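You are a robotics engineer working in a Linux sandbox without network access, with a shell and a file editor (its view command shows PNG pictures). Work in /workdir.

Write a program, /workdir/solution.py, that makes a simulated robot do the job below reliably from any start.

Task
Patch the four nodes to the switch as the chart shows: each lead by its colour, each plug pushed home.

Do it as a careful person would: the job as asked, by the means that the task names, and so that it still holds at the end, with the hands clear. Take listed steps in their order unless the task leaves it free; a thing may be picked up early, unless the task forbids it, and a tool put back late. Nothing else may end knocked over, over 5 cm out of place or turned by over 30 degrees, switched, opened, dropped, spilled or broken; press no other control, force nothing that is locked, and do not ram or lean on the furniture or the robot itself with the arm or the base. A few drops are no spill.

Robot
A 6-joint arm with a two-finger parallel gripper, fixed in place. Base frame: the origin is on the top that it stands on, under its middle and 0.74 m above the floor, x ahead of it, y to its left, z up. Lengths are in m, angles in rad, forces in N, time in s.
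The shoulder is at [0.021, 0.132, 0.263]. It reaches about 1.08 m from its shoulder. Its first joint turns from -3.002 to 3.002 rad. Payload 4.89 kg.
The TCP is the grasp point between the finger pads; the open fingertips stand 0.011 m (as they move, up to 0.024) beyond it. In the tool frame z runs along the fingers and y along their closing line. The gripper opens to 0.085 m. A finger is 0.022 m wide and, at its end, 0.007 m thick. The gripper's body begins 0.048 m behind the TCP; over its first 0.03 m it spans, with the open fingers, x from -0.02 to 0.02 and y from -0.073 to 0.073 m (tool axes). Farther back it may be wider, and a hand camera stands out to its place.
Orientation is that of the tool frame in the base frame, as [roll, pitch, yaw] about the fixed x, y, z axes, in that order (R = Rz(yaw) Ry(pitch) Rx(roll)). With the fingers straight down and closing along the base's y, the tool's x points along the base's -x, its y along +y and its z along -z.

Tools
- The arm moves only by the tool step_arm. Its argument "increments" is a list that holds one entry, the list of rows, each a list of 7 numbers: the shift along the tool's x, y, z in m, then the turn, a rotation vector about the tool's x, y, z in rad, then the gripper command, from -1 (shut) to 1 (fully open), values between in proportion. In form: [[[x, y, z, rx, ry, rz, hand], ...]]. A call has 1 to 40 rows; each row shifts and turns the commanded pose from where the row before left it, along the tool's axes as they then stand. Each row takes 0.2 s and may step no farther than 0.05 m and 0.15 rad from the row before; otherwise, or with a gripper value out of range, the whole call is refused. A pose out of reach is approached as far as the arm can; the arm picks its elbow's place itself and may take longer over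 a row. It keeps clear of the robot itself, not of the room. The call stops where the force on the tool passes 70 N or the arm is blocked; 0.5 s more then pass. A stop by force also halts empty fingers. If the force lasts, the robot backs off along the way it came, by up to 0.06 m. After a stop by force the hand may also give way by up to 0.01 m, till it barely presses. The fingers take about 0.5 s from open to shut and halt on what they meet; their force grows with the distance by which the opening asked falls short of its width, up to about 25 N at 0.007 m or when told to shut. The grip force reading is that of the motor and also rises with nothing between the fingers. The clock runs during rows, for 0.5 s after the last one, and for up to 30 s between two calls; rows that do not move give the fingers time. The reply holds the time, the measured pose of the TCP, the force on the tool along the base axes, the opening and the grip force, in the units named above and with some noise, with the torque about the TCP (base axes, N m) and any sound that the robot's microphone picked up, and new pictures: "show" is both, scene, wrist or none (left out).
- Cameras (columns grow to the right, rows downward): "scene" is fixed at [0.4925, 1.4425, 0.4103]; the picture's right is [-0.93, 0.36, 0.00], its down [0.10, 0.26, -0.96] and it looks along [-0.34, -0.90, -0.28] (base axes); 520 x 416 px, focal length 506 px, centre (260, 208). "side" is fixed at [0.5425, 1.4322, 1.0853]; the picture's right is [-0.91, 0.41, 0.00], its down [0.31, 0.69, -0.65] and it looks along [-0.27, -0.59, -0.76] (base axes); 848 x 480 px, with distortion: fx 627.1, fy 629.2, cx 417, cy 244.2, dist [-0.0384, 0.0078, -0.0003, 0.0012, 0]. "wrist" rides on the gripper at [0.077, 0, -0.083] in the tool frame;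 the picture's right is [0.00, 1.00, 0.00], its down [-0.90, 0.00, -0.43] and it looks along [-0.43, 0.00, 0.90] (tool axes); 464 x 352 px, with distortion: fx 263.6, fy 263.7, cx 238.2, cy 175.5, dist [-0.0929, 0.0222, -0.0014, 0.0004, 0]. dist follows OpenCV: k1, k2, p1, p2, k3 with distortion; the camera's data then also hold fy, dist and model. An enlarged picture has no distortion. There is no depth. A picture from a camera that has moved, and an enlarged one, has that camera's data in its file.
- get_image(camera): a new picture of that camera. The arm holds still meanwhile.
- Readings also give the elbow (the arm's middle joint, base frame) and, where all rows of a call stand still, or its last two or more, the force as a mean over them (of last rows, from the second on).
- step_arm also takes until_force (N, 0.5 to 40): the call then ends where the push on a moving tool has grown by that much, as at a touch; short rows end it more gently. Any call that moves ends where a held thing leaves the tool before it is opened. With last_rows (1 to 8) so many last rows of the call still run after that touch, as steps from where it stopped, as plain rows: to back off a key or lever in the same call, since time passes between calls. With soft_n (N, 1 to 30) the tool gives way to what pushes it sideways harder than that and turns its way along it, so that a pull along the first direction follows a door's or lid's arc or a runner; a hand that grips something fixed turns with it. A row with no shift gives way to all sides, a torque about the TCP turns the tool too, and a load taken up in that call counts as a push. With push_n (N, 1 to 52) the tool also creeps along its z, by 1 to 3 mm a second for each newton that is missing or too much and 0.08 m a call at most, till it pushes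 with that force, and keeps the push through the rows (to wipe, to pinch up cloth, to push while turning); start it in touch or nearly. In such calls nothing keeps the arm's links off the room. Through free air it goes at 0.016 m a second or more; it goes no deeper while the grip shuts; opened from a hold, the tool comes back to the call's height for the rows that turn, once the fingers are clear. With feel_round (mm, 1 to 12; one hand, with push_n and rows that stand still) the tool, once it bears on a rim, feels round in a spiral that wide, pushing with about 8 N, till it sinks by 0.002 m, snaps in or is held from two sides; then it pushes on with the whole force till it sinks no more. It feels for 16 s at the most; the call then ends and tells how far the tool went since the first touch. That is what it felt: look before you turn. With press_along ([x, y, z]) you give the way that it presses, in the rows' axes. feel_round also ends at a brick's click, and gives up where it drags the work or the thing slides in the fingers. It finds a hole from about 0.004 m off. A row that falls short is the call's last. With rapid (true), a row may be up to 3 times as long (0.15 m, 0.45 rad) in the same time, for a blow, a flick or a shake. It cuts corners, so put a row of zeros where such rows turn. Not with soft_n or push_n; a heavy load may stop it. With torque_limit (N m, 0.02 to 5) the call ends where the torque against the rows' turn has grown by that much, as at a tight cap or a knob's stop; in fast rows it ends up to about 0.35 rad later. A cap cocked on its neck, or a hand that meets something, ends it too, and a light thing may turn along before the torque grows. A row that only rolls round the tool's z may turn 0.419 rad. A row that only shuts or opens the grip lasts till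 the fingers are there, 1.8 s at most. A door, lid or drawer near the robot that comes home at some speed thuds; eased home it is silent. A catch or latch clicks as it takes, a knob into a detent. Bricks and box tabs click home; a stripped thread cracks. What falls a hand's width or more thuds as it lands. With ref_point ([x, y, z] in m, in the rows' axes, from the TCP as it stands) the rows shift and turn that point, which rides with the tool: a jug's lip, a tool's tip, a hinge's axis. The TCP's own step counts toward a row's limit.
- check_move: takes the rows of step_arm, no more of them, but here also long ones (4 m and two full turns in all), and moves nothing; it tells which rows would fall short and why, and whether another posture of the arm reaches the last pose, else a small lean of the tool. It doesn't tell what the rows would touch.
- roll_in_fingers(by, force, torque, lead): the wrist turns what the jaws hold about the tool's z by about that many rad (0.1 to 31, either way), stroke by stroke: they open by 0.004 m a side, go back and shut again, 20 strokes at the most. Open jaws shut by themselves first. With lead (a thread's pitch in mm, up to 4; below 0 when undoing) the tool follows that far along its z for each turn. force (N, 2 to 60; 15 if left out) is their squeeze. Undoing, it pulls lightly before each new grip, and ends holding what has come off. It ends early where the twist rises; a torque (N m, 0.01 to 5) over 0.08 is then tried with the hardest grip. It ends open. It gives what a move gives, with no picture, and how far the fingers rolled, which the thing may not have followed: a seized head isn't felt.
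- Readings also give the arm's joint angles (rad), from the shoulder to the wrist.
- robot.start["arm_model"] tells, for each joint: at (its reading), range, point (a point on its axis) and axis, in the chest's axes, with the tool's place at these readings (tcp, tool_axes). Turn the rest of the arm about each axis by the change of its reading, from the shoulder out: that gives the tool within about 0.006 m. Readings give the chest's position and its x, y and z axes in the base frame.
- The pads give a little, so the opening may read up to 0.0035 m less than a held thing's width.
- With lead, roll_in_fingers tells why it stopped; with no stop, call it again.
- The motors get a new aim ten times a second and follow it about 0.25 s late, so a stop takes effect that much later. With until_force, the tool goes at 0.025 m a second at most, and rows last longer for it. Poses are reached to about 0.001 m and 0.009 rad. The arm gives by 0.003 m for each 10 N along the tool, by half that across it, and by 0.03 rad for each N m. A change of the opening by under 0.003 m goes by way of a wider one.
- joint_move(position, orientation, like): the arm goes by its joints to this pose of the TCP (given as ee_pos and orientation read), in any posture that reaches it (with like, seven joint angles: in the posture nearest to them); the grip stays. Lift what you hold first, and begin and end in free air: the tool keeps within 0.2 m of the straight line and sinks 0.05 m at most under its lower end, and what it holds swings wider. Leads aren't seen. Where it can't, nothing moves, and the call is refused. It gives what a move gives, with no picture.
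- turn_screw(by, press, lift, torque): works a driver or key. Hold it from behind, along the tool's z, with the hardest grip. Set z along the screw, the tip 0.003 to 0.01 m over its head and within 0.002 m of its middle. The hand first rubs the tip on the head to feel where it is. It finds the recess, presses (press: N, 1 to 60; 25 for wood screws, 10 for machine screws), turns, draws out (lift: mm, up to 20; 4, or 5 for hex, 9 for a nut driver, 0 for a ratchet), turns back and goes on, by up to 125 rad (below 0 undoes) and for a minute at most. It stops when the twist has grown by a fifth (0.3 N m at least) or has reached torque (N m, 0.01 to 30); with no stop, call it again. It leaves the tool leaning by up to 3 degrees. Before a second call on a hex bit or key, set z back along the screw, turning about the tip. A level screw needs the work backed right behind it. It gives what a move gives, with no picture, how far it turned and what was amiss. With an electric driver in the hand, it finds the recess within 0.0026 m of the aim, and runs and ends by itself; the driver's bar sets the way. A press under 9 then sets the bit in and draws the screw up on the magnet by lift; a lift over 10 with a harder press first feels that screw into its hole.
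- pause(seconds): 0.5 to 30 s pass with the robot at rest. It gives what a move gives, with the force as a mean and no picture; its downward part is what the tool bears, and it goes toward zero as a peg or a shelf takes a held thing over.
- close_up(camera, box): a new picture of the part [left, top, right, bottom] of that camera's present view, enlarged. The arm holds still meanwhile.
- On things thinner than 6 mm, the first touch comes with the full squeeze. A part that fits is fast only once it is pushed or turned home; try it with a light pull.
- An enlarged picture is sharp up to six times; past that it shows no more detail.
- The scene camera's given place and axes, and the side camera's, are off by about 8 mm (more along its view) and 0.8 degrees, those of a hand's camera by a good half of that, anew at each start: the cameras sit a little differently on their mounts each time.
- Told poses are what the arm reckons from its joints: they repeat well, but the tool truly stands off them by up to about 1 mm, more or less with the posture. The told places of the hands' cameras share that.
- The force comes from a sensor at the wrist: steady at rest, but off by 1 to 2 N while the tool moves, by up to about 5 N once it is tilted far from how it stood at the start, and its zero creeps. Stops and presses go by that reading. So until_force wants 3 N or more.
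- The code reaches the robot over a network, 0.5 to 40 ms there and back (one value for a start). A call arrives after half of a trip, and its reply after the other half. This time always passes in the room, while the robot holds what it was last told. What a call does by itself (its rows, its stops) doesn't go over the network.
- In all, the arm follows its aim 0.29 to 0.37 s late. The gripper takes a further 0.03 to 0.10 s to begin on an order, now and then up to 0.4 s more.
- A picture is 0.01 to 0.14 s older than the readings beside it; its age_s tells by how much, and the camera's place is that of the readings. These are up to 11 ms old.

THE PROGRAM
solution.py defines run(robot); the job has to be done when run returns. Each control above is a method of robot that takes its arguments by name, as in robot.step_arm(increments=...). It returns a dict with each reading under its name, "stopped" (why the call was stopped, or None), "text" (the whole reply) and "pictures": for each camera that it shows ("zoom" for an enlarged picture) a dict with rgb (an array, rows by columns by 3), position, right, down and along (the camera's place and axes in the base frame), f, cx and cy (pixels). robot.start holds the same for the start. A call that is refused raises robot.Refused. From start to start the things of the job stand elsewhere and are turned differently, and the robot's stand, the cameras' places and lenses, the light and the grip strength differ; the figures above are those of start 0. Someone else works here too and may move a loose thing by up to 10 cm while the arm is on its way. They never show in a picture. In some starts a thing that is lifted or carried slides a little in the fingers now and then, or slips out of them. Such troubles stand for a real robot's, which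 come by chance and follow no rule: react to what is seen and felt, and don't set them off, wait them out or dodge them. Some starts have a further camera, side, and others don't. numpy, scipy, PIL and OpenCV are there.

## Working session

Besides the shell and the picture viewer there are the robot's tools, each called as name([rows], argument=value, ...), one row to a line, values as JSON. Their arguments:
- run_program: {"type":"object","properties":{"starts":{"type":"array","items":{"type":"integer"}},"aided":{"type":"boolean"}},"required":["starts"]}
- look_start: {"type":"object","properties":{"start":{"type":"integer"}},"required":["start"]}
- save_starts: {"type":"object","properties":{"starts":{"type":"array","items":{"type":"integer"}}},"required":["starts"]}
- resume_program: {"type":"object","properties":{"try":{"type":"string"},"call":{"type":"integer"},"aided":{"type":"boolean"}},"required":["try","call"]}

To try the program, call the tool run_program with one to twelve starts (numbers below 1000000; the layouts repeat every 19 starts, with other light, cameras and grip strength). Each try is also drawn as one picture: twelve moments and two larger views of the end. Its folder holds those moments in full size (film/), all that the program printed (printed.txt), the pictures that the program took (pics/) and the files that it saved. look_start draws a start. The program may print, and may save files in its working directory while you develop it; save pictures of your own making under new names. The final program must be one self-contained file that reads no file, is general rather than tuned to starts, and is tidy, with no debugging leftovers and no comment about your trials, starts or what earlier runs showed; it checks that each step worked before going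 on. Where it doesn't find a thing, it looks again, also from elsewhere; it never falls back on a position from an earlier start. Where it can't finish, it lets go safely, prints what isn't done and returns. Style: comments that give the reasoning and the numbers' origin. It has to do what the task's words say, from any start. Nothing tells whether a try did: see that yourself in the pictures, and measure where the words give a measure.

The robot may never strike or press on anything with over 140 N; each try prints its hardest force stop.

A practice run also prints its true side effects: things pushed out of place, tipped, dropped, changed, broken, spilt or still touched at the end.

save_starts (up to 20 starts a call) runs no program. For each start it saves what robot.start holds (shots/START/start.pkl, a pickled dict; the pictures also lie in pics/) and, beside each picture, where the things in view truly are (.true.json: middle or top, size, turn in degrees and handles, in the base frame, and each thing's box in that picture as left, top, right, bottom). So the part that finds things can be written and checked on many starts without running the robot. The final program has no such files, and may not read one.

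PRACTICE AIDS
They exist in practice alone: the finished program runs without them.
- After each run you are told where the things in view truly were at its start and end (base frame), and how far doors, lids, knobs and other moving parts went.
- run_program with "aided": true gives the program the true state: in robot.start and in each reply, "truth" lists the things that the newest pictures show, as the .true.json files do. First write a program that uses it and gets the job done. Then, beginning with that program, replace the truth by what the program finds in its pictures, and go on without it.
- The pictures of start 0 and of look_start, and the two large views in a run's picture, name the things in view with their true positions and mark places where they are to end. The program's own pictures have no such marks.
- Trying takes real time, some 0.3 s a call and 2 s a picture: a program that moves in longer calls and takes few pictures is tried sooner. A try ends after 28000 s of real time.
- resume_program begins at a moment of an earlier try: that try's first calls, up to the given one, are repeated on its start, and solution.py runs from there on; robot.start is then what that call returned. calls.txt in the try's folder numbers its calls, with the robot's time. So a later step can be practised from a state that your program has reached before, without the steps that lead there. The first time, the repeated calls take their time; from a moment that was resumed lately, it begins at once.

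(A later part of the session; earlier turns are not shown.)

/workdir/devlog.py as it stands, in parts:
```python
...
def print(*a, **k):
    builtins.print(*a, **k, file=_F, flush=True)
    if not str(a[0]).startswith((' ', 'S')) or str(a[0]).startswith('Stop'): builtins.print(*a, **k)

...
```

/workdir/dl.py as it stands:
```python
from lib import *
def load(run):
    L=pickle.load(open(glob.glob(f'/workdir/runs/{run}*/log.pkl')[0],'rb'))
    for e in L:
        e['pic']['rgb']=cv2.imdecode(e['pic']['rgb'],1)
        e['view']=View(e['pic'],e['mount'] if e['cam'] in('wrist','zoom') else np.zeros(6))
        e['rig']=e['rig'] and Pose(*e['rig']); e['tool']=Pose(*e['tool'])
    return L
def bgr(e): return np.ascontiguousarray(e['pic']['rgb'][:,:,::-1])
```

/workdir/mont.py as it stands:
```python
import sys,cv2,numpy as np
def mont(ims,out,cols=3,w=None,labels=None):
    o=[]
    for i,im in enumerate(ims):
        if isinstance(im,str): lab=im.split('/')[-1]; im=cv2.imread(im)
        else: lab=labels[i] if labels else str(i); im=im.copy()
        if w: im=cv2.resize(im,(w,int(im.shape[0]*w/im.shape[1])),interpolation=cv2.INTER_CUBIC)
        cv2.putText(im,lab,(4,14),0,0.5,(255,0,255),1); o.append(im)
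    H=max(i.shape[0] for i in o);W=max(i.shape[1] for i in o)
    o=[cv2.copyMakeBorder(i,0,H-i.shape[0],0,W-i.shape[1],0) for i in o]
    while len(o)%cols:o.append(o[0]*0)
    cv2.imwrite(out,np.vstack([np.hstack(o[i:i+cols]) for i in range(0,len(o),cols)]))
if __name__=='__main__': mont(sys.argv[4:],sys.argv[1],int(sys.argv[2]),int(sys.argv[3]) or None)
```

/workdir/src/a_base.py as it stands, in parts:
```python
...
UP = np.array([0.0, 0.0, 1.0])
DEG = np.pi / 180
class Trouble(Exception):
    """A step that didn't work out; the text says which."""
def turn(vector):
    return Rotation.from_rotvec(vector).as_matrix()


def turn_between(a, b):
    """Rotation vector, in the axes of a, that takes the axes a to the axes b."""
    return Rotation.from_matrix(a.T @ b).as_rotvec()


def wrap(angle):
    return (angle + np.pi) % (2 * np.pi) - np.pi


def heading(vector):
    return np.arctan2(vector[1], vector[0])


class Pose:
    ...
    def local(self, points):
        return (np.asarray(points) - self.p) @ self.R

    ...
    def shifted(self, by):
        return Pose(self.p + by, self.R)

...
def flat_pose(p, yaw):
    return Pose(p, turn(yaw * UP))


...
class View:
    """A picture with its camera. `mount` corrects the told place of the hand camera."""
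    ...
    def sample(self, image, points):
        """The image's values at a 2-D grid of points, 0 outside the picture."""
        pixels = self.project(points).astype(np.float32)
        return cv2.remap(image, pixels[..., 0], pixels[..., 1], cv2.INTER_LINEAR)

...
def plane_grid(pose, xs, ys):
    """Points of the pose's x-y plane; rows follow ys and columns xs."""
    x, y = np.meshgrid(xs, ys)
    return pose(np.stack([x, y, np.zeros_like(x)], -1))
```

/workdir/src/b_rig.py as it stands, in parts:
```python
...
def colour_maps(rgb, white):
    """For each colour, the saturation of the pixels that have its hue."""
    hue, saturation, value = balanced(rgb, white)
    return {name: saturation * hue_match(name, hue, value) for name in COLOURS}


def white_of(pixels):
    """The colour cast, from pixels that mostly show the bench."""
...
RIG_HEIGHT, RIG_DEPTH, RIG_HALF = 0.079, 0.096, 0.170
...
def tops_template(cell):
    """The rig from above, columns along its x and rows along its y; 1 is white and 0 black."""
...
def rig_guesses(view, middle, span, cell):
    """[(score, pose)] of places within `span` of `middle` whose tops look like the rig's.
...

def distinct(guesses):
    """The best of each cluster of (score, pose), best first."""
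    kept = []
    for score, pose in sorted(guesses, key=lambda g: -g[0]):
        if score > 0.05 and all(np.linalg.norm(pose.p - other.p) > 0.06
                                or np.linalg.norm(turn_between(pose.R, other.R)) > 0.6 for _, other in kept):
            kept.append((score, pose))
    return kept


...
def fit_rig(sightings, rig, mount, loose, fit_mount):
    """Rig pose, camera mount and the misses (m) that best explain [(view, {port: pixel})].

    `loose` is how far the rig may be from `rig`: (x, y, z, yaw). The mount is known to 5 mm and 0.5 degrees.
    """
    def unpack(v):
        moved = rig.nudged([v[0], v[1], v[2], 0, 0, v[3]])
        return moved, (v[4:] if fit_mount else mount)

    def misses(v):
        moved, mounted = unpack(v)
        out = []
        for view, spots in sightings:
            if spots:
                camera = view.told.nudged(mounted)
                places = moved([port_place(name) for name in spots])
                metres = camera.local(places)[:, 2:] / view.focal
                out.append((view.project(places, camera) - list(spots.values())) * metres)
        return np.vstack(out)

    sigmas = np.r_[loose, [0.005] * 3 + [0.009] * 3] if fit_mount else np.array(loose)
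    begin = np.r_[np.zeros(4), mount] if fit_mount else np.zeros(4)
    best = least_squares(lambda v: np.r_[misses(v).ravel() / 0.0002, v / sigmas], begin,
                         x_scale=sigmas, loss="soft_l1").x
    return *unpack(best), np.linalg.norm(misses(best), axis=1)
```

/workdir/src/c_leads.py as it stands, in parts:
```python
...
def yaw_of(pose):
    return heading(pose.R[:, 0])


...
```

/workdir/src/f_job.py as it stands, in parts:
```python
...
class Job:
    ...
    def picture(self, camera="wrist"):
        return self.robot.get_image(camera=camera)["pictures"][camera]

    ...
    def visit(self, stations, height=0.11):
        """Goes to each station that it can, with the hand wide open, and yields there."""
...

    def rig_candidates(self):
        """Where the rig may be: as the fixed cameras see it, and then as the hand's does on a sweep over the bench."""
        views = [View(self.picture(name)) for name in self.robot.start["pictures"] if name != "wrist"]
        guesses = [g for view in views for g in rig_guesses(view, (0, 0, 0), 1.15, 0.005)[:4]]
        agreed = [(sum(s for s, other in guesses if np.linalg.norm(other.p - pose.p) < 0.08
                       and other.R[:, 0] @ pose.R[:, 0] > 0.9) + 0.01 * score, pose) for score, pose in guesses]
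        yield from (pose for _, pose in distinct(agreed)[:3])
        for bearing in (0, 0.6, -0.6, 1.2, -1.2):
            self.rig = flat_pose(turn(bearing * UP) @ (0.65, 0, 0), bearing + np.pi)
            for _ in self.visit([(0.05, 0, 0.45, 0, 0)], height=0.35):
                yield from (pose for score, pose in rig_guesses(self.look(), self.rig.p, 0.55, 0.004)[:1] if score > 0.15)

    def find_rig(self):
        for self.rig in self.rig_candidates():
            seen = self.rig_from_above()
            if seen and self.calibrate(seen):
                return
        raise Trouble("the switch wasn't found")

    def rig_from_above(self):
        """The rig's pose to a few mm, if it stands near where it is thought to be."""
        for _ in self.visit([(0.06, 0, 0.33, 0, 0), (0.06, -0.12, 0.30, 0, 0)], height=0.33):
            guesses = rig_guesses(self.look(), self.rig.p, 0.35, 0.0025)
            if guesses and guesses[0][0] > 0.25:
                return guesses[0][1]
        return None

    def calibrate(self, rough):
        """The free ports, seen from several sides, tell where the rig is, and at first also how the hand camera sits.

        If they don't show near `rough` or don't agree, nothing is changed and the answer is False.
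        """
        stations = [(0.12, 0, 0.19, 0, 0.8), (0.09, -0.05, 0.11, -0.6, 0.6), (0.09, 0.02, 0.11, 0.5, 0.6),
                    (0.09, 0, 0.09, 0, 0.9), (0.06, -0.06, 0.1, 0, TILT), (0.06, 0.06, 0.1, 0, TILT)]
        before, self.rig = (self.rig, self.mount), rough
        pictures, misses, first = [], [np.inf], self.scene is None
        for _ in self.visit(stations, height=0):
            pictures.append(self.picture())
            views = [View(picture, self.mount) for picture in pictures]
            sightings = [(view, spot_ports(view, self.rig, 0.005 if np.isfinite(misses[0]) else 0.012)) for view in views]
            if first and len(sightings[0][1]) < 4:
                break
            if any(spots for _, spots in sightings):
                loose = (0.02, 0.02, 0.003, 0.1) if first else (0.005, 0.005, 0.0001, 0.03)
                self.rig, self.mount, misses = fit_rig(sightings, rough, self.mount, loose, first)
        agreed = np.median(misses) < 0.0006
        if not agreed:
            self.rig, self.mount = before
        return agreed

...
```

View /workdir/v/m.png

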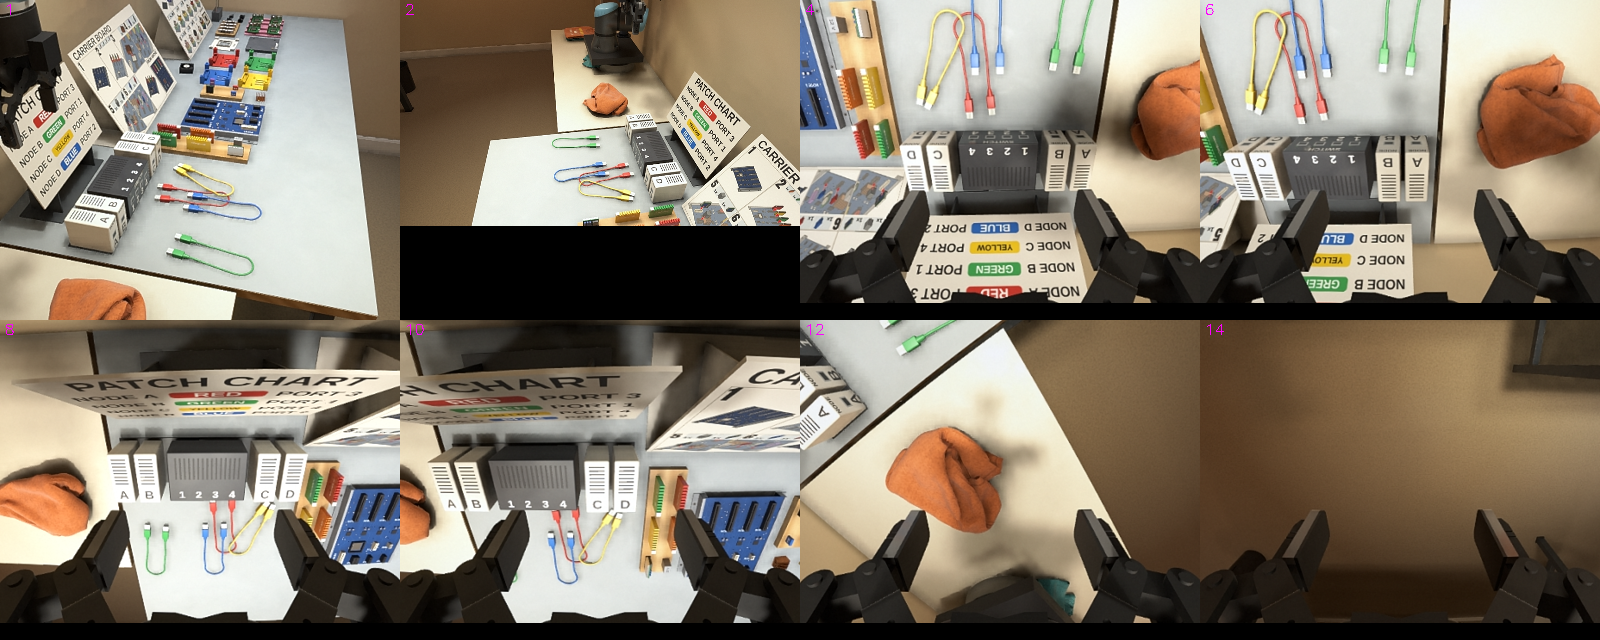

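```bash
cd /workdir; cat t3.py; cat lib.py; cat > t15.py <<'EOF'
from dl import *
import sys
L=load('021_start129')
for e in L[:8]:
    if e['cam']=='wrist':
        g=rig_guesses(e['view'], e['rig'].p, 0.35, 0.0025)
        print(e['n'], [(round(s,3), p.p.round(3), round(yaw_of(p)/DEG)) for s,p in g[:4]])
EOF
python t15.py; ls runs | tail -45 | tr '\n' ' '
```

```text
from lib import *
for i in range(19):
    s=pickle.load(open(f'shots/{i}/start.pkl','rb')); out=[]
    for c in ('scene','side'):
        t=time.time(); g=rig_guesses(View(s['pictures'][c]),(0,0,0),1.15,0.005)
        out.append(' '.join(f"{sc:.2f}({p.p[0]:.3f},{p.p[1]:.3f},{heading(p.R[:,0])/DEG:.0f})" for sc,p in g[:2]))
    print(i,' | '.join(out),f'{time.time()-t:.1f}s')
import glob,pickle,time
for f in sorted(glob.glob('/workdir/src/[a-y]_*.py')): exec(compile(open(f).read(),f,'exec'))
from mont import mont
np.set_printoptions(precision=4,suppress=True,linewidth=170)
4 [(0.219, array([0.027, 0.802, 0.   ]), 90), (0.198, array([0.088, 0.741, 0.   ]), 0), (0.106, array([0.097, 0.535, 0.   ]), 117), (0.084, array([0.032, 0.751, 0.   ]), -84)]
6 [(0.209, array([0.077, 0.744, 0.   ]), 6), (0.178, array([0.043, 0.691, 0.   ]), 0), (0.174, array([0.03 , 0.752, 0.   ]), 90), (0.086, array([0.144, 0.458, 0.   ]), 60)]
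8 [(0.133, array([0.086, 0.736, 0.   ]), 3), (0.131, array([0.28 , 0.521, 0.   ]), -39), (0.118, array([0.209, 0.581, 0.   ]), 138), (0.114, array([0.273, 1.001, 0.   ]), 21)]
10 [(0.131, array([0.176, 0.979, 0.   ]), -93), (0.129, array([0.258, 0.659, 0.   ]), 126), (0.128, array([0.097, 0.744, 0.   ]), -3), (0.107, array([0.178, 1.082, 0.   ]), 90)]
12 [(0.096, array([0.162, 0.404, 0.   ]), 180), (0.059, array([0.152, 0.41 , 0.   ]), 126), (0.05, array([0.17 , 0.415, 0.   ]), 57)]
14 []
007_start7 008_start7 009_start7 010_start20 010_start21 010_start24 011_start22 012_start29 012_start30 012_start31 012_start32 012_start34 012_start37 012_start38 013_start20 014_start21 014_start24 015_start21 015_start24 016_start30 017_start30 018_start101 018_start102 018_start103 018_start104 018_start105 018_start107 018_start108 018_start110 018_start113 018_start95 018_start98 018_start99 019_start105 020_start105 021_start114 021_start119 021_start123 021_start124 021_start126 021_start128 021_start129 021_start130 021_start131 021_start132 
```

```bash
cd /workdir; cat > t15.py <<'EOF'
from dl import *
import sys
L=load('021_start129')
ims=[]
for e in L[2:4]:
    v=e['view']; rig=flat_pose((0.088,0.741,0),0)
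    pts=plane_grid(rig.shifted(RIG_HEIGHT*UP),np.arange(-0.2,0.3,0.001),np.arange(-0.25,0.25,0.001))
    ims.append(v.sample(v.rgb,pts)[:,:,::-1].copy())
    cv2.rectangle(ims[-1],(104,80),(200,420),(255,0,255),1)
    pts=plane_grid(rig,np.arange(-0.2,0.3,0.001),np.arange(-0.25,0.25,0.001))
    ims.append(v.sample(v.rgb,pts)[:,:,::-1].copy())
t=tops_template(0.001); ims.append(cv2.cvtColor((t*255).astype(np.uint8),cv2.COLOR_GRAY2BGR))
mont(ims[:4],'v/m.png',4,400,['a']*4)
print(L[2]['truth'])
EOF
python t15.py | cut -c1-1500; cat runs/021_start129/printed.txt | head -30; cat runs/021_start129/details.txt | head
```

```text
[{'name': 'red patch lead', 'centre': [0.231, 0.783, 0.003], 'corners': [[0.287, 0.773, 0.002], [0.28, 0.809, 0.002], [0.16, 0.796, 0.006], [0.166, 0.756, 0.006]], 'top_z': 0.006}, {'name': 'red patch plug', 'centre': [0.143, 0.754, 0.006], 'size': [0.014, 0.012, 0.048], 'yaw': 95.0, 'tilt': 90, 'foot_top_z': [0.0, 0.013]}, {'name': 'red patch plug', 'centre': [0.137, 0.795, 0.006], 'size': [0.014, 0.012, 0.048], 'yaw': 92.0, 'tilt': 90, 'foot_top_z': [0.0, 0.013]}, {'name': 'green patch lead', 'centre': [0.312, 0.61, 0.003], 'corners': [[0.366, 0.619, 0.002], [0.246, 0.64, 0.006], [0.241, 0.597, 0.006], [0.364, 0.587, 0.002]], 'top_z': 0.006}, {'name': 'green patch plug', 'centre': [0.219, 0.6, 0.006], 'size': [0.014, 0.012, 0.048], 'yaw': 83.0, 'tilt': 90, 'foot_top_z': [0.0, 0.013]}, {'name': 'green patch plug', 'centre': [0.224, 0.643, 0.006], 'size': [0.014, 0.012, 0.048], 'yaw': 83.0, 'tilt': 90, 'foot_top_z': [0.0, 0.013]}, {'name': 'yellow patch lead', 'centre': [0.241, 0.834, 0.004], 'corners': [[0.294, 0.83, 0.003], [0.185, 0.873, 0.006], [0.173, 0.85, 0.006], [0.279, 0.797, 0.007]], 'top_z': 0.007}, {'name': 'yellow patch plug', 'centre': [0.153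, 0.862, 0.006], 'size': [0.014, 0.012, 0.048], 'yaw': 60.0, 'tilt': 90, 'foot_top_z': [0.0, 0.013]}, {'name': 'yellow patch plug', 'centre': [0.163, 0.88, 0.006], 'size': [0.014, 0.012, 0.048], 'yaw': 73.0, 'tilt': 90, 'foot_top_z': [0.0, 0.013]}, {'name': 'blue patch lead', 'centre': [0.308, 0.759, 0.004], 'corners': [[0.3
Stopped: the switch wasn't found
Not patched: A, B, 1, 2, 3, 4, C, D
  skip 0.06 0 0.33
   [23 stop: stopped in row 11: the arm was blocked; the commanded pose is now the ]
  skip 0.05 0 0.45
Stopped: the switch wasn't found
Not patched: A, B, 1, 2, 3, 4, C, D
```

View /workdir/v/m.png

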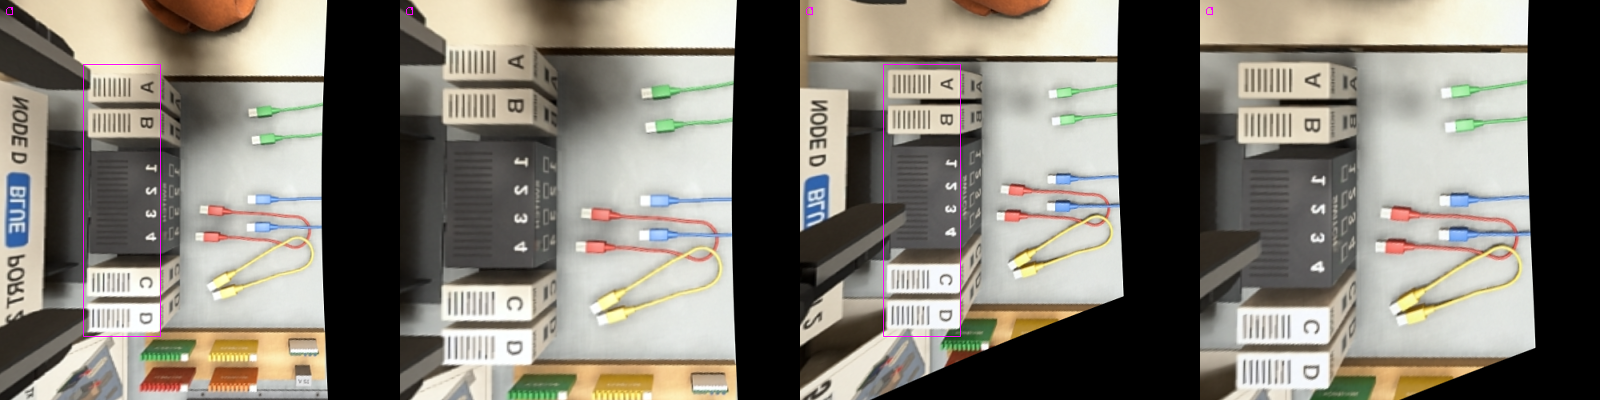

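```bash
cd /workdir; cat > t15.py <<'EOF'
from dl import *
import sys,os
def factors(view, rig, cell=0.0025):
    span=0.35
    steps = np.arange(-span, span, cell)
    points = plane_grid(rig, steps, steps)
    floor = view.sample(view.rgb, points)
    maps = colour_maps(view.rgb, white_of(floor[floor.min(-1) >= np.percentile(floor.min(-1)[floor.any(-1)], 70)]))
    disc = cv2.getStructuringElement(cv2.MORPH_ELLIPSE, (15, 15))
    thin = np.dstack([cv2.morphologyEx(m, cv2.MORPH_TOPHAT, disc) > 0.25 for m in maps.values()])
    thin = view.sample(thin.astype(np.float32), points)
    tops = np.log(view.sample(view.grey, points + RIG_HEIGHT * UP) + 30)
    shade = np.log(floor.astype(np.float32).max(-1) + 30)
    busy = (cv2.morphologyEx(shade, cv2.MORPH_GRADIENT, np.ones((3, 3))) > 0.5) | (shade < np.log(30 + 60))
    template = tops_template(cell)
    fine=lambda image: cv2.Sobel(cv2.GaussianBlur(image, (0, 0), 0.7), cv2.CV_32F, 0, 1)
    a=np.clip(cv2.matchTemplate(tops, template, cv2.TM_CCOEFF_NORMED),0,1); b=np.clip(cv2.matchTemplate(fine(tops), fine(template), cv2.TM_CCOEFF_NORMED),0,1)
    r0=round((span-RIG_HALF)/cell); c0=round((span-RIG_DEPTH)/cell)
    w=(a*b)[r0-6:r0+7,c0-6:c0+7]; i,j=np.unravel_index(w.argmax(),w.shape); r,c=r0-6+i,c0-6+j
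    leads, clutter = [cv2.blur(layer, (round(length / cell), len(template)), anchor=(0, 0))[:len(a), template.shape[1] - 1:] for layer, length in ((thin, 0.30), (busy.astype(np.float32), 0.2))]
    return a[r,c],b[r,c],np.minimum(leads[r,c]/0.007,1).round(2),clutter[r,c]
for d in sorted(glob.glob('runs/018*')+glob.glob('runs/021*')):
    if not os.path.exists(d+'/log.pkl'): continue
    L=load(d[5:]); W=[e for e in L if e['cam']=='wrist']
    e=W[0]; true=[x['rig'] for x in L if x['tag']=='survey'][:1] or [flat_pose((0.088,0.741,0),0)]
    g=rig_guesses(e['view'], e['rig'].p, 0.35, 0.0025)
    print(d[5:], [round(s,2) for s,p in g[:3]], 'guess off', (true[0].local(e['rig'].p)*1000).round(), round(wrap(yaw_of(e['rig'])-yaw_of(true[0]))/DEG), factors(e['view'],true[0]))
EOF
python t15.py
```

```text
018_start101 [0.68, 0.24, 0.19] guess off [-12.   9.  -0.] 3 (np.float32(0.8356074), np.float32(0.79232544), array([1., 1., 1., 1.], dtype=float32), np.float32(0.03161765))
018_start102 [0.63, 0.22, 0.19] guess off [ 9. -6.  1.] -3 (np.float32(0.84761834), np.float32(0.8317422), array([1., 1., 1., 1.], dtype=float32), np.float32(0.041268382))
018_start103 [0.57, 0.24, 0.19] guess off [-10.   7.   0.] 0 (np.float32(0.79628736), np.float32(0.74850065), array([1., 1., 1., 1.], dtype=float32), np.float32(0.028584559))
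018_start104 [0.58, 0.24, 0.22] guess off [9. 4. 1.] -3 (np.float32(0.8321215), np.float32(0.79492456), array([1. , 0.5, 1. , 1. ], dtype=float32), np.float32(0.018933823))
018_start105 [0.56, 0.2, 0.2] guess off [ 4. -3. -0.] -1 (np.float32(0.75563216), np.float32(0.8198433), array([1., 1., 1., 1.], dtype=float32), np.float32(0.009375))
018_start107 [0.61, 0.22, 0.18] guess off [ 1.  3. -1.] 0 (np.float32(0.836285), np.float32(0.7951397), array([1., 1., 1., 1.], dtype=float32), np.float32(0.026378676))
018_start108 [0.46, 0.27, 0.21] guess off [18.  4. -1.] 3 (np.float32(0.83722985), np.float32(0.59171915), array([1.  , 0.26, 1.  , 1.  ], dtype=float32), np.float32(0.0072610294))
018_start113 [0.49, 0.19, 0.09] guess off [ 7. -3.  1.] 2 (np.float32(0.7095325), np.float32(0.75750864), array([1., 1., 1., 1.], dtype=float32), np.float32(0.0171875))
018_start95 [0.65, 0.25, 0.21] guess off [ 2.  8. -1.] 1 (np.float32(0.851652), np.float32(0.7737933), array([1., 1., 1., 1.], dtype=float32), np.float32(0.013786765))
018_start98 [0.62, 0.23, 0.22] guess off [-5.  8. -0.] 2 (np.float32(0.82540095), np.float32(0.7663511), array([1., 1., 1., 1.], dtype=float32), np.float32(0.03869485))
018_start99 [0.4, 0.18, 0.18] guess off [-5.  2.  0.] 3 (np.float32(0.76555765), np.float32(0.6787093), array([1.  , 0.27, 1.  , 1.  ], dtype=float32), np.float32(0.065900736))
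021_start114 [0.35, 0.2, 0.14] guess off [-10.   9.  -2.] -2 (np.float32(0.7826167), np.float32(0.5821535), array([1., 1., 1., 1.], dtype=float32), np.float32(0.0359375))
021_start119 [0.61, 0.23, 0.15] guess off [ 11. -10.  -1.] 3 (np.float32(0.762248), np.float32(0.80366725), array([1., 1., 1., 1.], dtype=float32), np.float32(0.005147059))
021_start123 [0.54, 0.19, 0.19] guess off [11.  3.  0.] 0 (np.float32(0.8056867), np.float32(0.66534656), array([1., 1., 1., 1.], dtype=float32), np.float32(0.015073529))
021_start124 [0.62, 0.22, 0.21] guess off [ 3. -4.  1.] -1 (np.float32(0.81249106), np.float32(0.8458593), array([1., 1., 1., 1.], dtype=float32), np.float32(0.0076286765))
021_start126 [0.52, 0.26, 0.23] guess off [-5. -8. -0.] 0 (np.float32(0.8492716), np.float32(0.72642034), array([1.  , 0.38, 0.96, 1.  ], dtype=float32), np.float32(0.024172794))
021_start128 [0.66, 0.24, 0.24] guess off [ 6. -1.  0.] 1 (np.float32(0.8562681), np.float32(0.8237183), array([1., 1., 1., 1.], dtype=float32), np.float32(0.011580883))
021_start129 [0.22, 0.2, 0.11] guess off [10. -9.  0.] 0 (np.float32(0.74816495), np.float32(0.26843664), array([1., 1., 1., 1.], dtype=float32), np.float32(0.01764706))
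021_start130 [0.54, 0.24, 0.14] guess off [-14.  -8.  -1.] 0 (np.float32(0.820862), np.float32(0.7767009), array([1.  , 0.42, 1.  , 1.  ], dtype=float32), np.float32(0.039797794))
021_start131 [0.62, 0.25, 0.24] guess off [14.  2. -1.] 2 (np.float32(0.85929334), np.float32(0.7686532), array([1.  , 0.39, 1.  , 1.  ], dtype=float32), np.float32(0.016452206))
021_start132 [0.54, 0.2, 0.12] guess off [-5. -2.  2.] -1 (np.float32(0.791248), np.float32(0.799221), array([1., 1., 1., 1.], dtype=float32), np.float32(0.04329044))
```

```bash
cd /workdir; cat > t16.py <<'EOF'
from dl import *
import os
L=load('021_start129')
for t in L[2]['truth']:
    if 'patch' not in t['name'] or 'chart' in t['name']: print({k:v for k,v in t.items() if k!='box'})
for d in sorted(glob.glob('runs/018*')+glob.glob('runs/021*')):
    if not os.path.exists(d+'/log.pkl'): continue
    L=load(d[5:]); print(d, (L[-1]['mount']*1000).round(1))
EOF
python t16.py | cut -c1-250
```

```text
{'name': 'patch chart', 'centre': [-0.111, 0.748, 0.13], 'size': [0.3, 0.105, 0.26], 'yaw': 91.0, 'tilt': 0, 'foot_top_z': [0.0, 0.26]}
{'name': 'yellow node module', 'centre': [0.178, 0.955, 0.031], 'size': [0.008, 0.066, 0.047], 'yaw': 90.0, 'tilt': 0, 'foot_top_z': [0.007, 0.054]}
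{'name': 'green node module', 'centre': [0.083, 0.955, 0.031], 'size': [0.008, 0.066, 0.047], 'yaw': 90.0, 'tilt': 0, 'foot_top_z': [0.007, 0.054]}
runs/018_start101 [ 4.  -3.4 -1.9  1.5  2.2 -0.7]
runs/018_start102 [ -1.1  -1.5   2.2  -0.2  -0.7 -14.5]
runs/018_start103 [ 0.1 -3.   4.8 -5.8 -3.3 -2.1]
runs/018_start104 [-6.   0.4 -1.5  1.2 11.5 -5.5]
runs/018_start105 [ 4.1  1.7 -0.5 -2.7  4.9  7.1]
runs/018_start107 [ 3.9 -2.9  1.6  0.8 -2.   5.9]
runs/018_start108 [ 1.4  1.  -3.6 -7.4  0.5  0.5]
runs/018_start113 [-2.3  0.9 -2.9  1.7  1.9 -1.1]
runs/018_start95 [  0.2  -0.9   2.7 -13.6  -1.3  -1.4]
runs/018_start98 [ 1.6  1.1 -0.4 -7.8  1.2  0.7]
runs/018_start99 [ -1.4   6.    0.7 -10.8   4.2   5.1]
runs/021_start114 [ 0.6  2.   8.3  7.4 -4.2  1.9]
runs/021_start119 [ 6.4  1.4  2.6 -0.1 -9.6  6.8]
runs/021_start123 [-0.1  5.4  8.3  3.7 -9.7 -9.6]
runs/021_start124 [-1.   0.7  1.5 -2.8  0.4  2.3]
runs/021_start126 [-0.1  1.  -1.8 -6.5  0.5  0.7]
runs/021_start128 [-6.5 -1.6  1.2  1.2  1.2 -1.1]
runs/021_start129 [0. 0. 0. 0. 0. 0.]
runs/021_start130 [ 0.2 -1.5 -0.2 -1.6 -0.2 -1. ]
runs/021_start131 [ 2.2 -3.8  0.6 -4.7  6.7 -0.2]
runs/021_start132 [-2.1  2.7  2.1 -1.2 -8.7  8.3]
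```

```bash
cd /workdir; cat > t16.py <<'EOF'
from dl import *
import os,json
L=load('021_start129')
names=set()
for e in L:
    for t in e['truth'] or []:
        if t['name'] not in names and 'patch lead' not in t['name'] and 'plug' not in t['name']:
            names.add(t['name']); print({k:v for k,v in t.items() if k!='box'})
e=L[2]
for h in np.arange(-0.02,0.021,0.004):
    p=dict(e['pic']); v=View(p,np.array([0,0,h,0,0,0]))
    g=rig_guesses(v, e['rig'].p, 0.35, 0.0025)
    print(round(h,3), [(round(s,2), p.p.round(3), round(yaw_of(p)/DEG)) for s,p in g[:2]])
EOF
python t16.py | cut -c1-250; ls shots
```

```text
{'name': 'orange t-shirt', 'centre': [0.127, 0.393, 0.03], 'corners': [[0.231, 0.362, 0.002], [0.187, 0.472, 0.035], [0.046, 0.452, 0.05], [0.097, 0.268, 0.019]], 'top_z': 0.078, 'own_corners': [[0.162, 0.382, 0.002], [0.152, 0.324, 0.002], [0.171, 0
{'name': 'patch chart', 'centre': [-0.111, 0.748, 0.13], 'size': [0.3, 0.105, 0.26], 'yaw': 91.0, 'tilt': 0, 'foot_top_z': [0.0, 0.26]}
{'name': 'patch rig', 'centre': [0.038, 0.74, 0.04], 'size': [0.34, 0.1, 0.079], 'yaw': 90.0, 'tilt': 0, 'foot_top_z': [0.0, 0.079]}
{'name': 'yellow node module', 'centre': [0.178, 0.955, 0.031], 'size': [0.008, 0.066, 0.047], 'yaw': 90.0, 'tilt': 0, 'foot_top_z': [0.007, 0.054]}
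{'name': 'green node module', 'centre': [0.083, 0.955, 0.031], 'size': [0.008, 0.066, 0.047], 'yaw': 90.0, 'tilt': 0, 'foot_top_z': [0.007, 0.054]}
{'name': 'red node module', 'centre': [0.083, 0.997, 0.031], 'size': [0.008, 0.066, 0.047], 'yaw': 90.0, 'tilt': 0, 'foot_top_z': [0.007, 0.054]}
-0.02 [(0.51, array([0.091, 0.744, 0.   ]), 0), (0.18, array([-0.006,  0.744,  0.   ]), 180)]
-0.016 [(0.64, array([0.091, 0.744, 0.   ]), 0), (0.22, array([-0.006,  0.744,  0.   ]), 180)]
-0.012 [(0.68, array([0.091, 0.744, 0.   ]), 0), (0.23, array([-0.006,  0.744,  0.   ]), 180)]
-0.008 [(0.58, array([0.091, 0.744, 0.   ]), 0), (0.2, array([-0.006,  0.744,  0.   ]), 180)]
-0.004 [(0.39, array([0.088, 0.744, 0.   ]), 0), (0.21, array([0.024, 0.783, 0.   ]), 93)]
0.0 [(0.22, array([0.027, 0.802, 0.   ]), 90), (0.2, array([0.088, 0.741, 0.   ]), 0)]
0.004 [(0.24, array([0.027, 0.776, 0.   ]), 93), (0.19, array([0.091, 0.739, 0.   ]), 0)]
0.008 [(0.25, array([0.096, 0.736, 0.   ]), 0), (0.24, array([0.03, 0.8 , 0.  ]), 90)]
0.012 [(0.27, array([0.091, 0.751, 0.   ]), 0), (0.23, array([0.032, 0.797, 0.   ]), 90)]
0.016 [(0.29, array([0.093, 0.734, 0.   ]), 0), (0.22, array([0.031, 0.799, 0.   ]), 93)]
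0.02 [(0.26, array([0.091, 0.734, 0.   ]), 0), (0.22, array([0.035, 0.797, 0.   ]), 90)]
0
1
10
11
12
13
14
15
16
17
18
2
3
4
5
6
7
8
9
```

```bash
cd /workdir; cut -c1-200 runs/021_start129/calls.txt | head -50; ls runs/021_start129 runs/021_start129/film; cat > t16.py <<'EOF'
from dl import *
L=load('021_start129')
for e in L: print(e['n'], e['tool'].p.round(3), round(yaw_of(e['tool'])/DEG))
mont([bgr(e) for e in L[8:]],'v/m.png',4,400,[str(e['n']) for e in L[8:]])
EOF
python t16.py
```

```text
1 0.0 s get_image
2 0.0 s get_image
3 8.3 s step_arm
4 8.4 s get_image
5 10.6 s step_arm
6 10.6 s get_image
7 16.8 s step_arm
8 16.8 s get_image
9 19.1 s step_arm
10 19.1 s get_image
11 24.3 s step_arm
12 24.3 s get_image
13 29.4 s step_arm
14 29.4 s get_image
15 32.5 s step_arm
16 32.6 s get_image
17 36.8 s step_arm
18 36.8 s get_image
19 39.1 s step_arm
20 39.1 s get_image
21 45.2 s step_arm
22 45.2 s get_image
23 49.2 s step_arm
24 53.1 s step_arm
25 53.1 s get_image
runs/021_start129:
calls.txt
details.txt
film
film.png
log.pkl
pics
printed.txt
solution.py

runs/021_start129/film:
00_0s.png
01_0s.png
02_8s.png
03_8s.png
04_17s.png
05_24s.png
06_29s.png
07_37s.png
08_45s.png
09_45s.png
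10_53s.png
11_53s.png
1 [0.064 0.47  0.379] 180
2 [0.064 0.47  0.379] 180
4 [0.159 0.732 0.33 ] 0
6 [0.159 0.612 0.3  ] 0
8 [-0.059  0.733  0.331] -180
10 [-0.059  0.853  0.301] -180
12 [0.275 0.427 0.3  ] 57
14 [ 0.599 -0.001  0.45 ] 180
16 [0.494 0.338 0.45 ] -146
18 [0.416 0.558 0.33 ] 105
20 [0.532 0.589 0.299] 105
22 [ 0.494 -0.34   0.45 ] 146
25 [ 0.218 -0.56   0.45 ] 111
```

View /workdir/runs/021_start129/film.png

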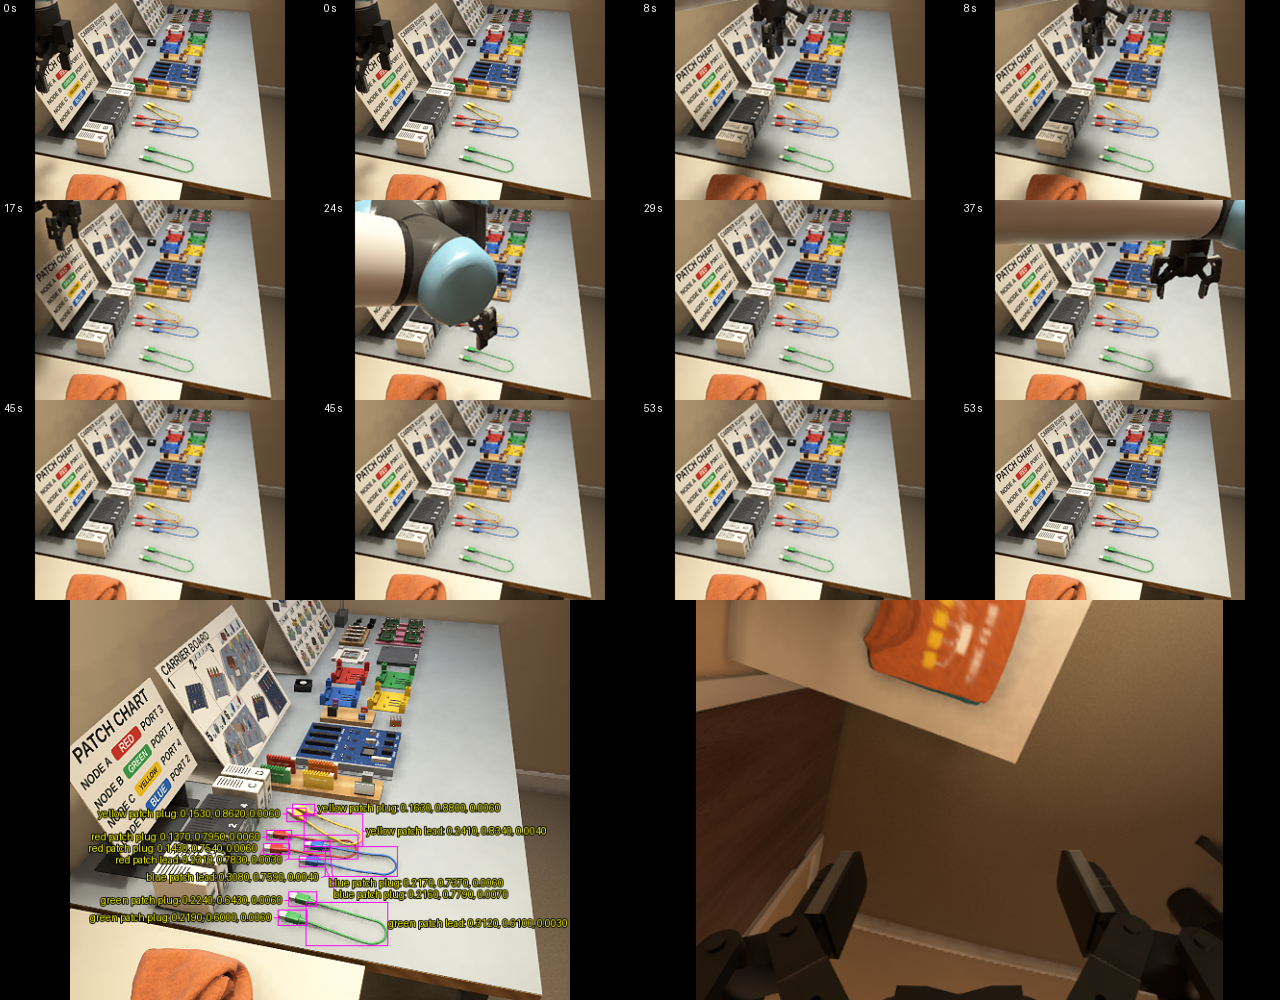

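```bash
cd /workdir; cat > t16.py <<'EOF'
from lib import *
import json
for i in range(19):
    s=pickle.load(open(f'shots/{i}/start.pkl','rb'))
    rig=None
    for f in glob.glob(f'shots/{i}/pics/*.true.json'):
        T=json.load(open(f))
        T=T if isinstance(T,list) else T.get('things',T)
        for t in T:
            if t['name']=='patch rig': rig=t
    c=np.array(rig['centre'])
    print(i, 'ee',np.round(s['ee_pos'],2), round(s['orientation'][2]/DEG), 'rig',c[:2], rig['yaw'], 'bearing %.2f r %.2f'%(heading(c),np.hypot(*c[:2])), 'ee bearing %.2f'%heading(s['ee_pos']), list(s['pictures']), 'scene at', np.round(s['pictures']['scene']['position'],2))
EOF
python t16.py
```

```text
Traceback (most recent call last):
  File "/workdir/t16.py", line 11, in <module>
    c=np.array(rig['centre'])
               ~~~^^^^^^^^^^
TypeError: 'NoneType' object is not subscriptable
```

```bash
cd /workdir; cat > t16.py <<'EOF'
from lib import *
for i in range(19):
    s=pickle.load(open(f'shots/{i}/start.pkl','rb'))
    G=[g for c in s['pictures'] if c!='wrist' for g in rig_guesses(View(s['pictures'][c]),(0,0,0),1.15,0.005)[:1]]
    sc,p=max(G,key=lambda g:g[0]); c=p.p
    print(i, 'ee',np.round(s['ee_pos'],2), round(s['orientation'][2]/DEG), 'rig',c[:2].round(2), round(yaw_of(p)/DEG), 'bearing %.2f r %.2f'%(heading(c),np.hypot(*c[:2])), 'ee bearing %.2f'%heading(s['ee_pos']), 'ee in rig',p.local(s['ee_pos']).round(2), [round(g[0],2) for g in G], 'scene at', np.round(s['pictures']['scene']['position'],2))
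EOF
python t16.py
```

```text
0 ee [0.6 0.3 0.3] -180 rig [0.08 0.74] 0 bearing 1.46 r 0.75 ee bearing 0.46 ee in rig [ 0.52 -0.45  0.3 ] [0.37, 0.58] scene at [0.49 1.44 0.41]
1 ee [0.33 0.3  0.32] 180 rig [0.1  0.74] 0 bearing 1.44 r 0.74 ee bearing 0.74 ee in rig [ 0.23 -0.44  0.32] [0.41, 0.65] scene at [0.65 1.2  0.59]
2 ee [0.03 0.49 0.36] 180 rig [0.13 0.74] 3 bearing 1.40 r 0.75 ee bearing 1.51 ee in rig [-0.11 -0.24  0.36] [0.38, 0.5] scene at [0.61 1.32 0.48]
3 ee [0.08 0.49 0.34] -180 rig [0.1  0.74] 0 bearing 1.43 r 0.75 ee bearing 1.42 ee in rig [-0.03 -0.25  0.34] [0.44, 0.6] scene at [0.42 1.43 0.46]
4 ee [0.27 0.37 0.3 ] 180 rig [0.09 0.75] 3 bearing 1.45 r 0.75 ee bearing 0.93 ee in rig [ 0.16 -0.39  0.3 ] [0.51, 0.57] scene at [0.76 1.2  0.53]
5 ee [ 0.54 -0.26  0.37] 180 rig [ 0.73 -0.39] 87 bearing -0.49 r 0.82 ee bearing -0.44 ee in rig [0.12 0.19 0.37] [0.39, 0.23] scene at [1.28 0.11 0.59]
6 ee [-0.1   0.49  0.32] 180 rig [0.08 0.73] 0 bearing 1.46 r 0.74 ee bearing 1.76 ee in rig [-0.18 -0.24  0.32] [0.61, 0.31] scene at [0.43 0.27 0.88]
7 ee [0.18 0.61 0.3 ] 180 rig [0.1  0.74] 3 bearing 1.44 r 0.75 ee bearing 1.29 ee in rig [ 0.07 -0.14  0.3 ] [0.3, 0.45] scene at [ 0.55 -0.19  0.77]
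8 ee [-0.05  0.61  0.3 ] 180 rig [0.09 0.74] 0 bearing 1.45 r 0.75 ee bearing 1.65 ee in rig [-0.14 -0.13  0.3 ] [0.35, 0.63] scene at [0.79 1.27 0.31]
9 ee [-0.02  0.45  0.37] -180 rig [0.09 0.74] 0 bearing 1.45 r 0.75 ee bearing 1.62 ee in rig [-0.11 -0.29  0.37] [0.6, 0.49] scene at [0.77 1.38 0.96]
10 ee [ 0.57 -0.07  0.35] -180 rig [ 0.72 -0.42] 90 bearing -0.53 r 0.83 ee bearing -0.12 ee in rig [0.35 0.15 0.35] [0.43, 0.57] scene at [1.32 0.19 0.38]
11 ee [-0.09  0.47  0.33] 180 rig [0.09 0.75] 3 bearing 1.45 r 0.75 ee bearing 1.75 ee in rig [-0.2  -0.27  0.33] [0.5, 0.43] scene at [0.4  1.46 0.46]
12 ee [0.6  0.3  0.32] 180 rig [0.09 0.75] 0 bearing 1.45 r 0.75 ee bearing 0.46 ee in rig [ 0.51 -0.45  0.32] [0.32, 0.64] scene at [0.63 1.4  0.4 ]
13 ee [0.6  0.3  0.32] -180 rig [0.11 0.75] 0 bearing 1.43 r 0.76 ee bearing 0.46 ee in rig [ 0.49 -0.46  0.32] [0.59, 0.59] scene at [0.5  1.18 0.84]
14 ee [0.14 0.48 0.32] -180 rig [0.07 0.75] 3 bearing 1.47 r 0.75 ee bearing 1.28 ee in rig [ 0.06 -0.27  0.32] [0.53, 0.62] scene at [0.54 0.29 0.81]
15 ee [0.6  0.3  0.32] 180 rig [0.08 0.75] 3 bearing 1.46 r 0.76 ee bearing 0.46 ee in rig [ 0.49 -0.48  0.32] [0.53, 0.56] scene at [0.44 1.18 0.87]
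16 ee [0.39 0.29 0.28] 180 rig [0.1  0.75] -3 bearing 1.44 r 0.76 ee bearing 0.63 ee in rig [ 0.32 -0.45  0.28] [0.4, 0.59] scene at [0.4  1.25 0.72]
17 ee [-0.09  0.38  0.35] 180 rig [0.09 0.74] 0 bearing 1.45 r 0.75 ee bearing 1.80 ee in rig [-0.18 -0.36  0.35] [0.46, 0.52] scene at [0.37 1.45 0.46]
18 ee [ 0.41 -0.15  0.35] -180 rig [ 0.69 -0.36] 90 bearing -0.48 r 0.78 ee bearing -0.34 ee in rig [0.21 0.28 0.35] [0.43, 0.52] scene at [1.18 0.16 0.6 ]
```

```bash
cd /workdir; mkdir -p old/src4; cp src/* old/src4/; python - <<'EOF'
import re
def sub(f,a,b):
    s=open(f).read(); assert s.count(a)==1,(f,a,s.count(a)); open(f,'w').write(s.replace(a,b))
sub('src/b_rig.py','''def distinct(guesses):
    """The best of each cluster of (score, pose), best first."""
    kept = []
    for score, pose in sorted(guesses, key=lambda g: -g[0]):
        if score > 0.05 and all(np.linalg.norm(pose.p - other.p) > 0.06
                                or np.linalg.norm(turn_between(pose.R, other.R)) > 0.6 for _, other in kept):
            kept.append((score, pose))
    return kept
''','''def rig_search(picture, shifts, middle, span, cell, mount=np.zeros(6)):
    """[(score, pose, mount)] with the camera at these shifts along its view, where its place is least sure.

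    From 0.3 m, a shift of 12 mm scales the tops by 4 %, and the gaps between the boxes no longer match.
    """
    mounts = [mount + [0, 0, shift, 0, 0, 0] for shift in shifts]
    return distinct([(*guess, m) for m in mounts for guess in rig_guesses(View(picture, m), middle, span, cell)])


def distinct(guesses):
    """The best of each cluster of (score, pose, ...), best first."""
    kept = []
    for guess in sorted(guesses, key=lambda g: -g[0]):
        score, pose = guess[:2]
        if score > 0.05 and all(np.linalg.norm(pose.p - other[1].p) > 0.06
                                or np.linalg.norm(turn_between(pose.R, other[1].R)) > 0.6 for other in kept):
            kept.append(guess)
    return kept
''')
sub('src/b_rig.py','''(x, y, z, yaw). The mount is known to 5 mm and 0.5 degrees.''','''(x, y, z, yaw).
    The mount is known to 5 mm across the view, 8 mm along it and 0.5 degrees.''')
sub('src/b_rig.py','''[0.005] * 3 + [0.009] * 3]''','''0.005, 0.005, 0.008, [0.009] * 3]''')
s=open('src/f_job.py').read()
a=s.index('    def rig_candidates(self):'); b=s.index('    def calibrate(self, rough):')
s=s[:a]+'''    def rig_candidates(self):
        """Where the rig may be: as the fixed cameras see it, and then as the hand's does on a sweep over the bench."""
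        pictures = [self.picture(name) for name in self.robot.start["pictures"] if name != "wrist"]
        guesses = [guess[:2] for picture in pictures
                   for guess in rig_search(picture, (-0.02, 0, 0.02), (0, 0, 0), 1.15, 0.005)[:4]]
        agreed = [(sum(s for s, other in guesses if np.linalg.norm(other.p - pose.p) < 0.08
                       and other.R[:, 0] @ pose.R[:, 0] > 0.9) + 0.01 * score, pose) for score, pose in guesses]
        yield from (pose for score, pose in distinct(agreed)[:2] if score > 0.15)
        # The hand starts on the side of the work, so the sweep begins there and keeps to the half in front.
        first = heading(self.robot.start["ee_pos"])
        for bearing in dict.fromkeys(np.clip(first + np.sign(first) * np.array([0, 0.5, 1, 0.25, -0.5]), -1.5, 1.5)):
            self.rig = flat_pose(turn(bearing * UP) @ (0.65, 0, 0), bearing + np.pi)
            for _ in self.visit([(0.05, 0, 0.45, 0, 0)], height=0.35):
                guesses = rig_search(self.picture(), (-0.012, 0, 0.012), self.rig.p, 0.55, 0.004)
                yield from (pose for score, pose, _ in guesses[:1] if score > 0.2)

    def find_rig(self):
        for guess in self.rig_candidates():
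            self.rig = guess
            seen = self.rig_from_above()
            if seen and self.calibrate(seen):
                return
        raise Trouble("the switch wasn't found")

    def rig_from_above(self):
        """The rig's pose to a few mm, if it stands near where it is thought to be.

        It scores 0.45 or more, and other things under 0.3.
        """
        shifts, mount = ([0], self.mount) if self.scene else (0.008 * np.arange(-2, 3), np.zeros(6))
        for _ in self.visit([(0.06, 0, 0.33, 0, 0), (0.06, -0.12, 0.33, 0, 0), (0.12, 0.08, 0.33, 0, 0)], height=0.33):
            guesses = rig_search(self.picture(), shifts, self.rig.p, 0.35, 0.0025, mount)
            if guesses and guesses[0][0] > 0.3:
                _, rig, self.mount = guesses[0]
                return rig
        return None

'''+s[b:]
open('src/f_job.py','w').write(s)
EOF
cat > t15.py <<'EOF'
from dl import *
import sys,os
for d in sorted(glob.glob('runs/018*')+glob.glob('runs/021*')):
    if not os.path.exists(d+'/log.pkl'): continue
    L=load(d[5:]); W=[e for e in L if e['cam']=='wrist']
    e=W[0]; true=([x['rig'] for x in L if x['tag']=='survey'][:1] or [flat_pose((0.088,0.741,0),0)])[0]
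    t=time.time(); g=rig_search(e['pic'],0.008*np.arange(-2,3), e['rig'].p, 0.35, 0.0025); t1=time.time()-t
    out=f"{d[5:]} {[round(x[0],2) for x in g[:2]]} {(true.local(g[0][1].p)*1000).round()} m {g[0][2][2]*1000:.0f}/{L[-1]['mount'][2]*1000:.0f} {t1:.1f}s |"
    for x in L:
        if x['cam'] in('scene','side'):
            t=time.time(); g=rig_search(x['pic'],(-0.02,0,0.02),(0,0,0),1.15,0.005)
            out+=' '+' '.join(f"{s:.2f}{'*' if np.linalg.norm(true.p-p.p)<0.05 and true.R[:,0]@p.R[:,0]>0.9 else ''}" for s,p,m in g[:3])+f' {time.time()-t:.0f}s |'
    print(out,flush=True)
EOF
python t15.py
```

```text
018_start101 [0.68, 0.24] [-5.  5. -0.] m 0/-2 3.6s | 0.58* 0.31 0.18 5s | 0.56* 0.33 0.22 4s |
018_start102 [0.63, 0.22] [ 1. -2.  1.] m 0/2 2.9s | 0.35* 0.23 0.21 4s | 0.55* 0.27 0.21 5s |
018_start103 [0.58, 0.25] [-1. -2.  0.] m 8/5 3.4s | 0.63* 0.41 0.26 4s | 0.41* 0.18 0.13 4s |
018_start104 [0.58, 0.24] [ 1. -2.  1.] m 0/-1 3.0s | 0.35* 0.19 0.19 4s | 0.54* 0.39 0.33 5s |
018_start105 [0.56, 0.2] [ 3.  9. -0.] m 0/-0 3.5s | 0.49* 0.19 0.18 4s | 0.63* 0.39 0.23 4s |
018_start107 [0.61, 0.24] [-2.  4. -1.] m 0/2 3.5s | 0.45* 0.16 0.15 4s | 0.40* 0.25 0.21 5s |
018_start108 [0.56, 0.28] [ 5.  2. -1.] m -8/-4 3.2s | 0.50* 0.29 0.25 4s | 0.41* 0.24 0.23 4s |
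018_start113 [0.53, 0.2] [ 4. -1.  1.] m -8/-3 3.3s | 0.47* 0.20 0.19 5s | 0.49* 0.24 0.23 6s |
018_start95 [0.65, 0.25] [ 5.  1. -1.] m 0/3 4.1s | 0.37* 0.27 0.24 5s | 0.59* 0.38 0.27 5s |
018_start98 [0.62, 0.23] [ 4.  1. -0.] m 0/-0 4.1s | 0.43* 0.23 0.21 5s | 0.63* 0.23 0.23 5s |
018_start99 [0.49, 0.24] [14.  1.  0.] m -8/1 3.4s | 0.33* 0.18 0.14 4s | 0.51* 0.36 0.24 4s |
021_start114 [0.61, 0.21] [-2.  1. -2.] m 8/8 3.2s | 0.49* 0.28 0.25 4s | 0.62* 0.30 0.23 4s |
021_start119 [0.61, 0.25] [ 3.  1. -1.] m 0/3 3.2s | 0.49* 0.23 0.19 4s | 0.54* 0.32 0.24 4s |
021_start123 [0.63, 0.25] [ 6. -3.  0.] m 8/8 4.2s | 0.43* 0.20 0.18 6s | 0.51* 0.28 0.19 6s |
021_start124 [0.62, 0.22] [ 3. -2.  1.] m 0/2 4.3s | 0.55* 0.20 0.19 6s | 0.63* 0.44 0.31 6s |
021_start126 [0.55, 0.26] [ 4. -1. -0.] m -8/-2 4.3s | 0.48* 0.31 0.26 6s | 0.55* 0.24 0.21 6s |
021_start128 [0.66, 0.25] [-2. -4.  0.] m 0/1 4.0s | 0.60* 0.35 0.18 5s | 0.37* 0.18 0.17 5s |
021_start129 [0.64, 0.24] [3. 3. 0.] m -16/0 3.9s | 0.41* 0.19 0.19 6s | 0.48* 0.26 0.22 5s |
021_start130 [0.54, 0.24] [-2.  1. -1.] m 0/-0 3.9s | 0.63* 0.28 0.19 5s | 0.56* 0.36 0.33 5s |
021_start131 [0.62, 0.26] [-1.  4. -1.] m 0/1 3.5s | 0.59* 0.36 0.17 5s | 0.53* 0.23 0.19 5s |
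021_start132 [0.54, 0.2] [ 8. -5.  2.] m 0/2 3.4s | 0.48* 0.23 0.22 5s | 0.56* 0.27 0.19 5s |
```

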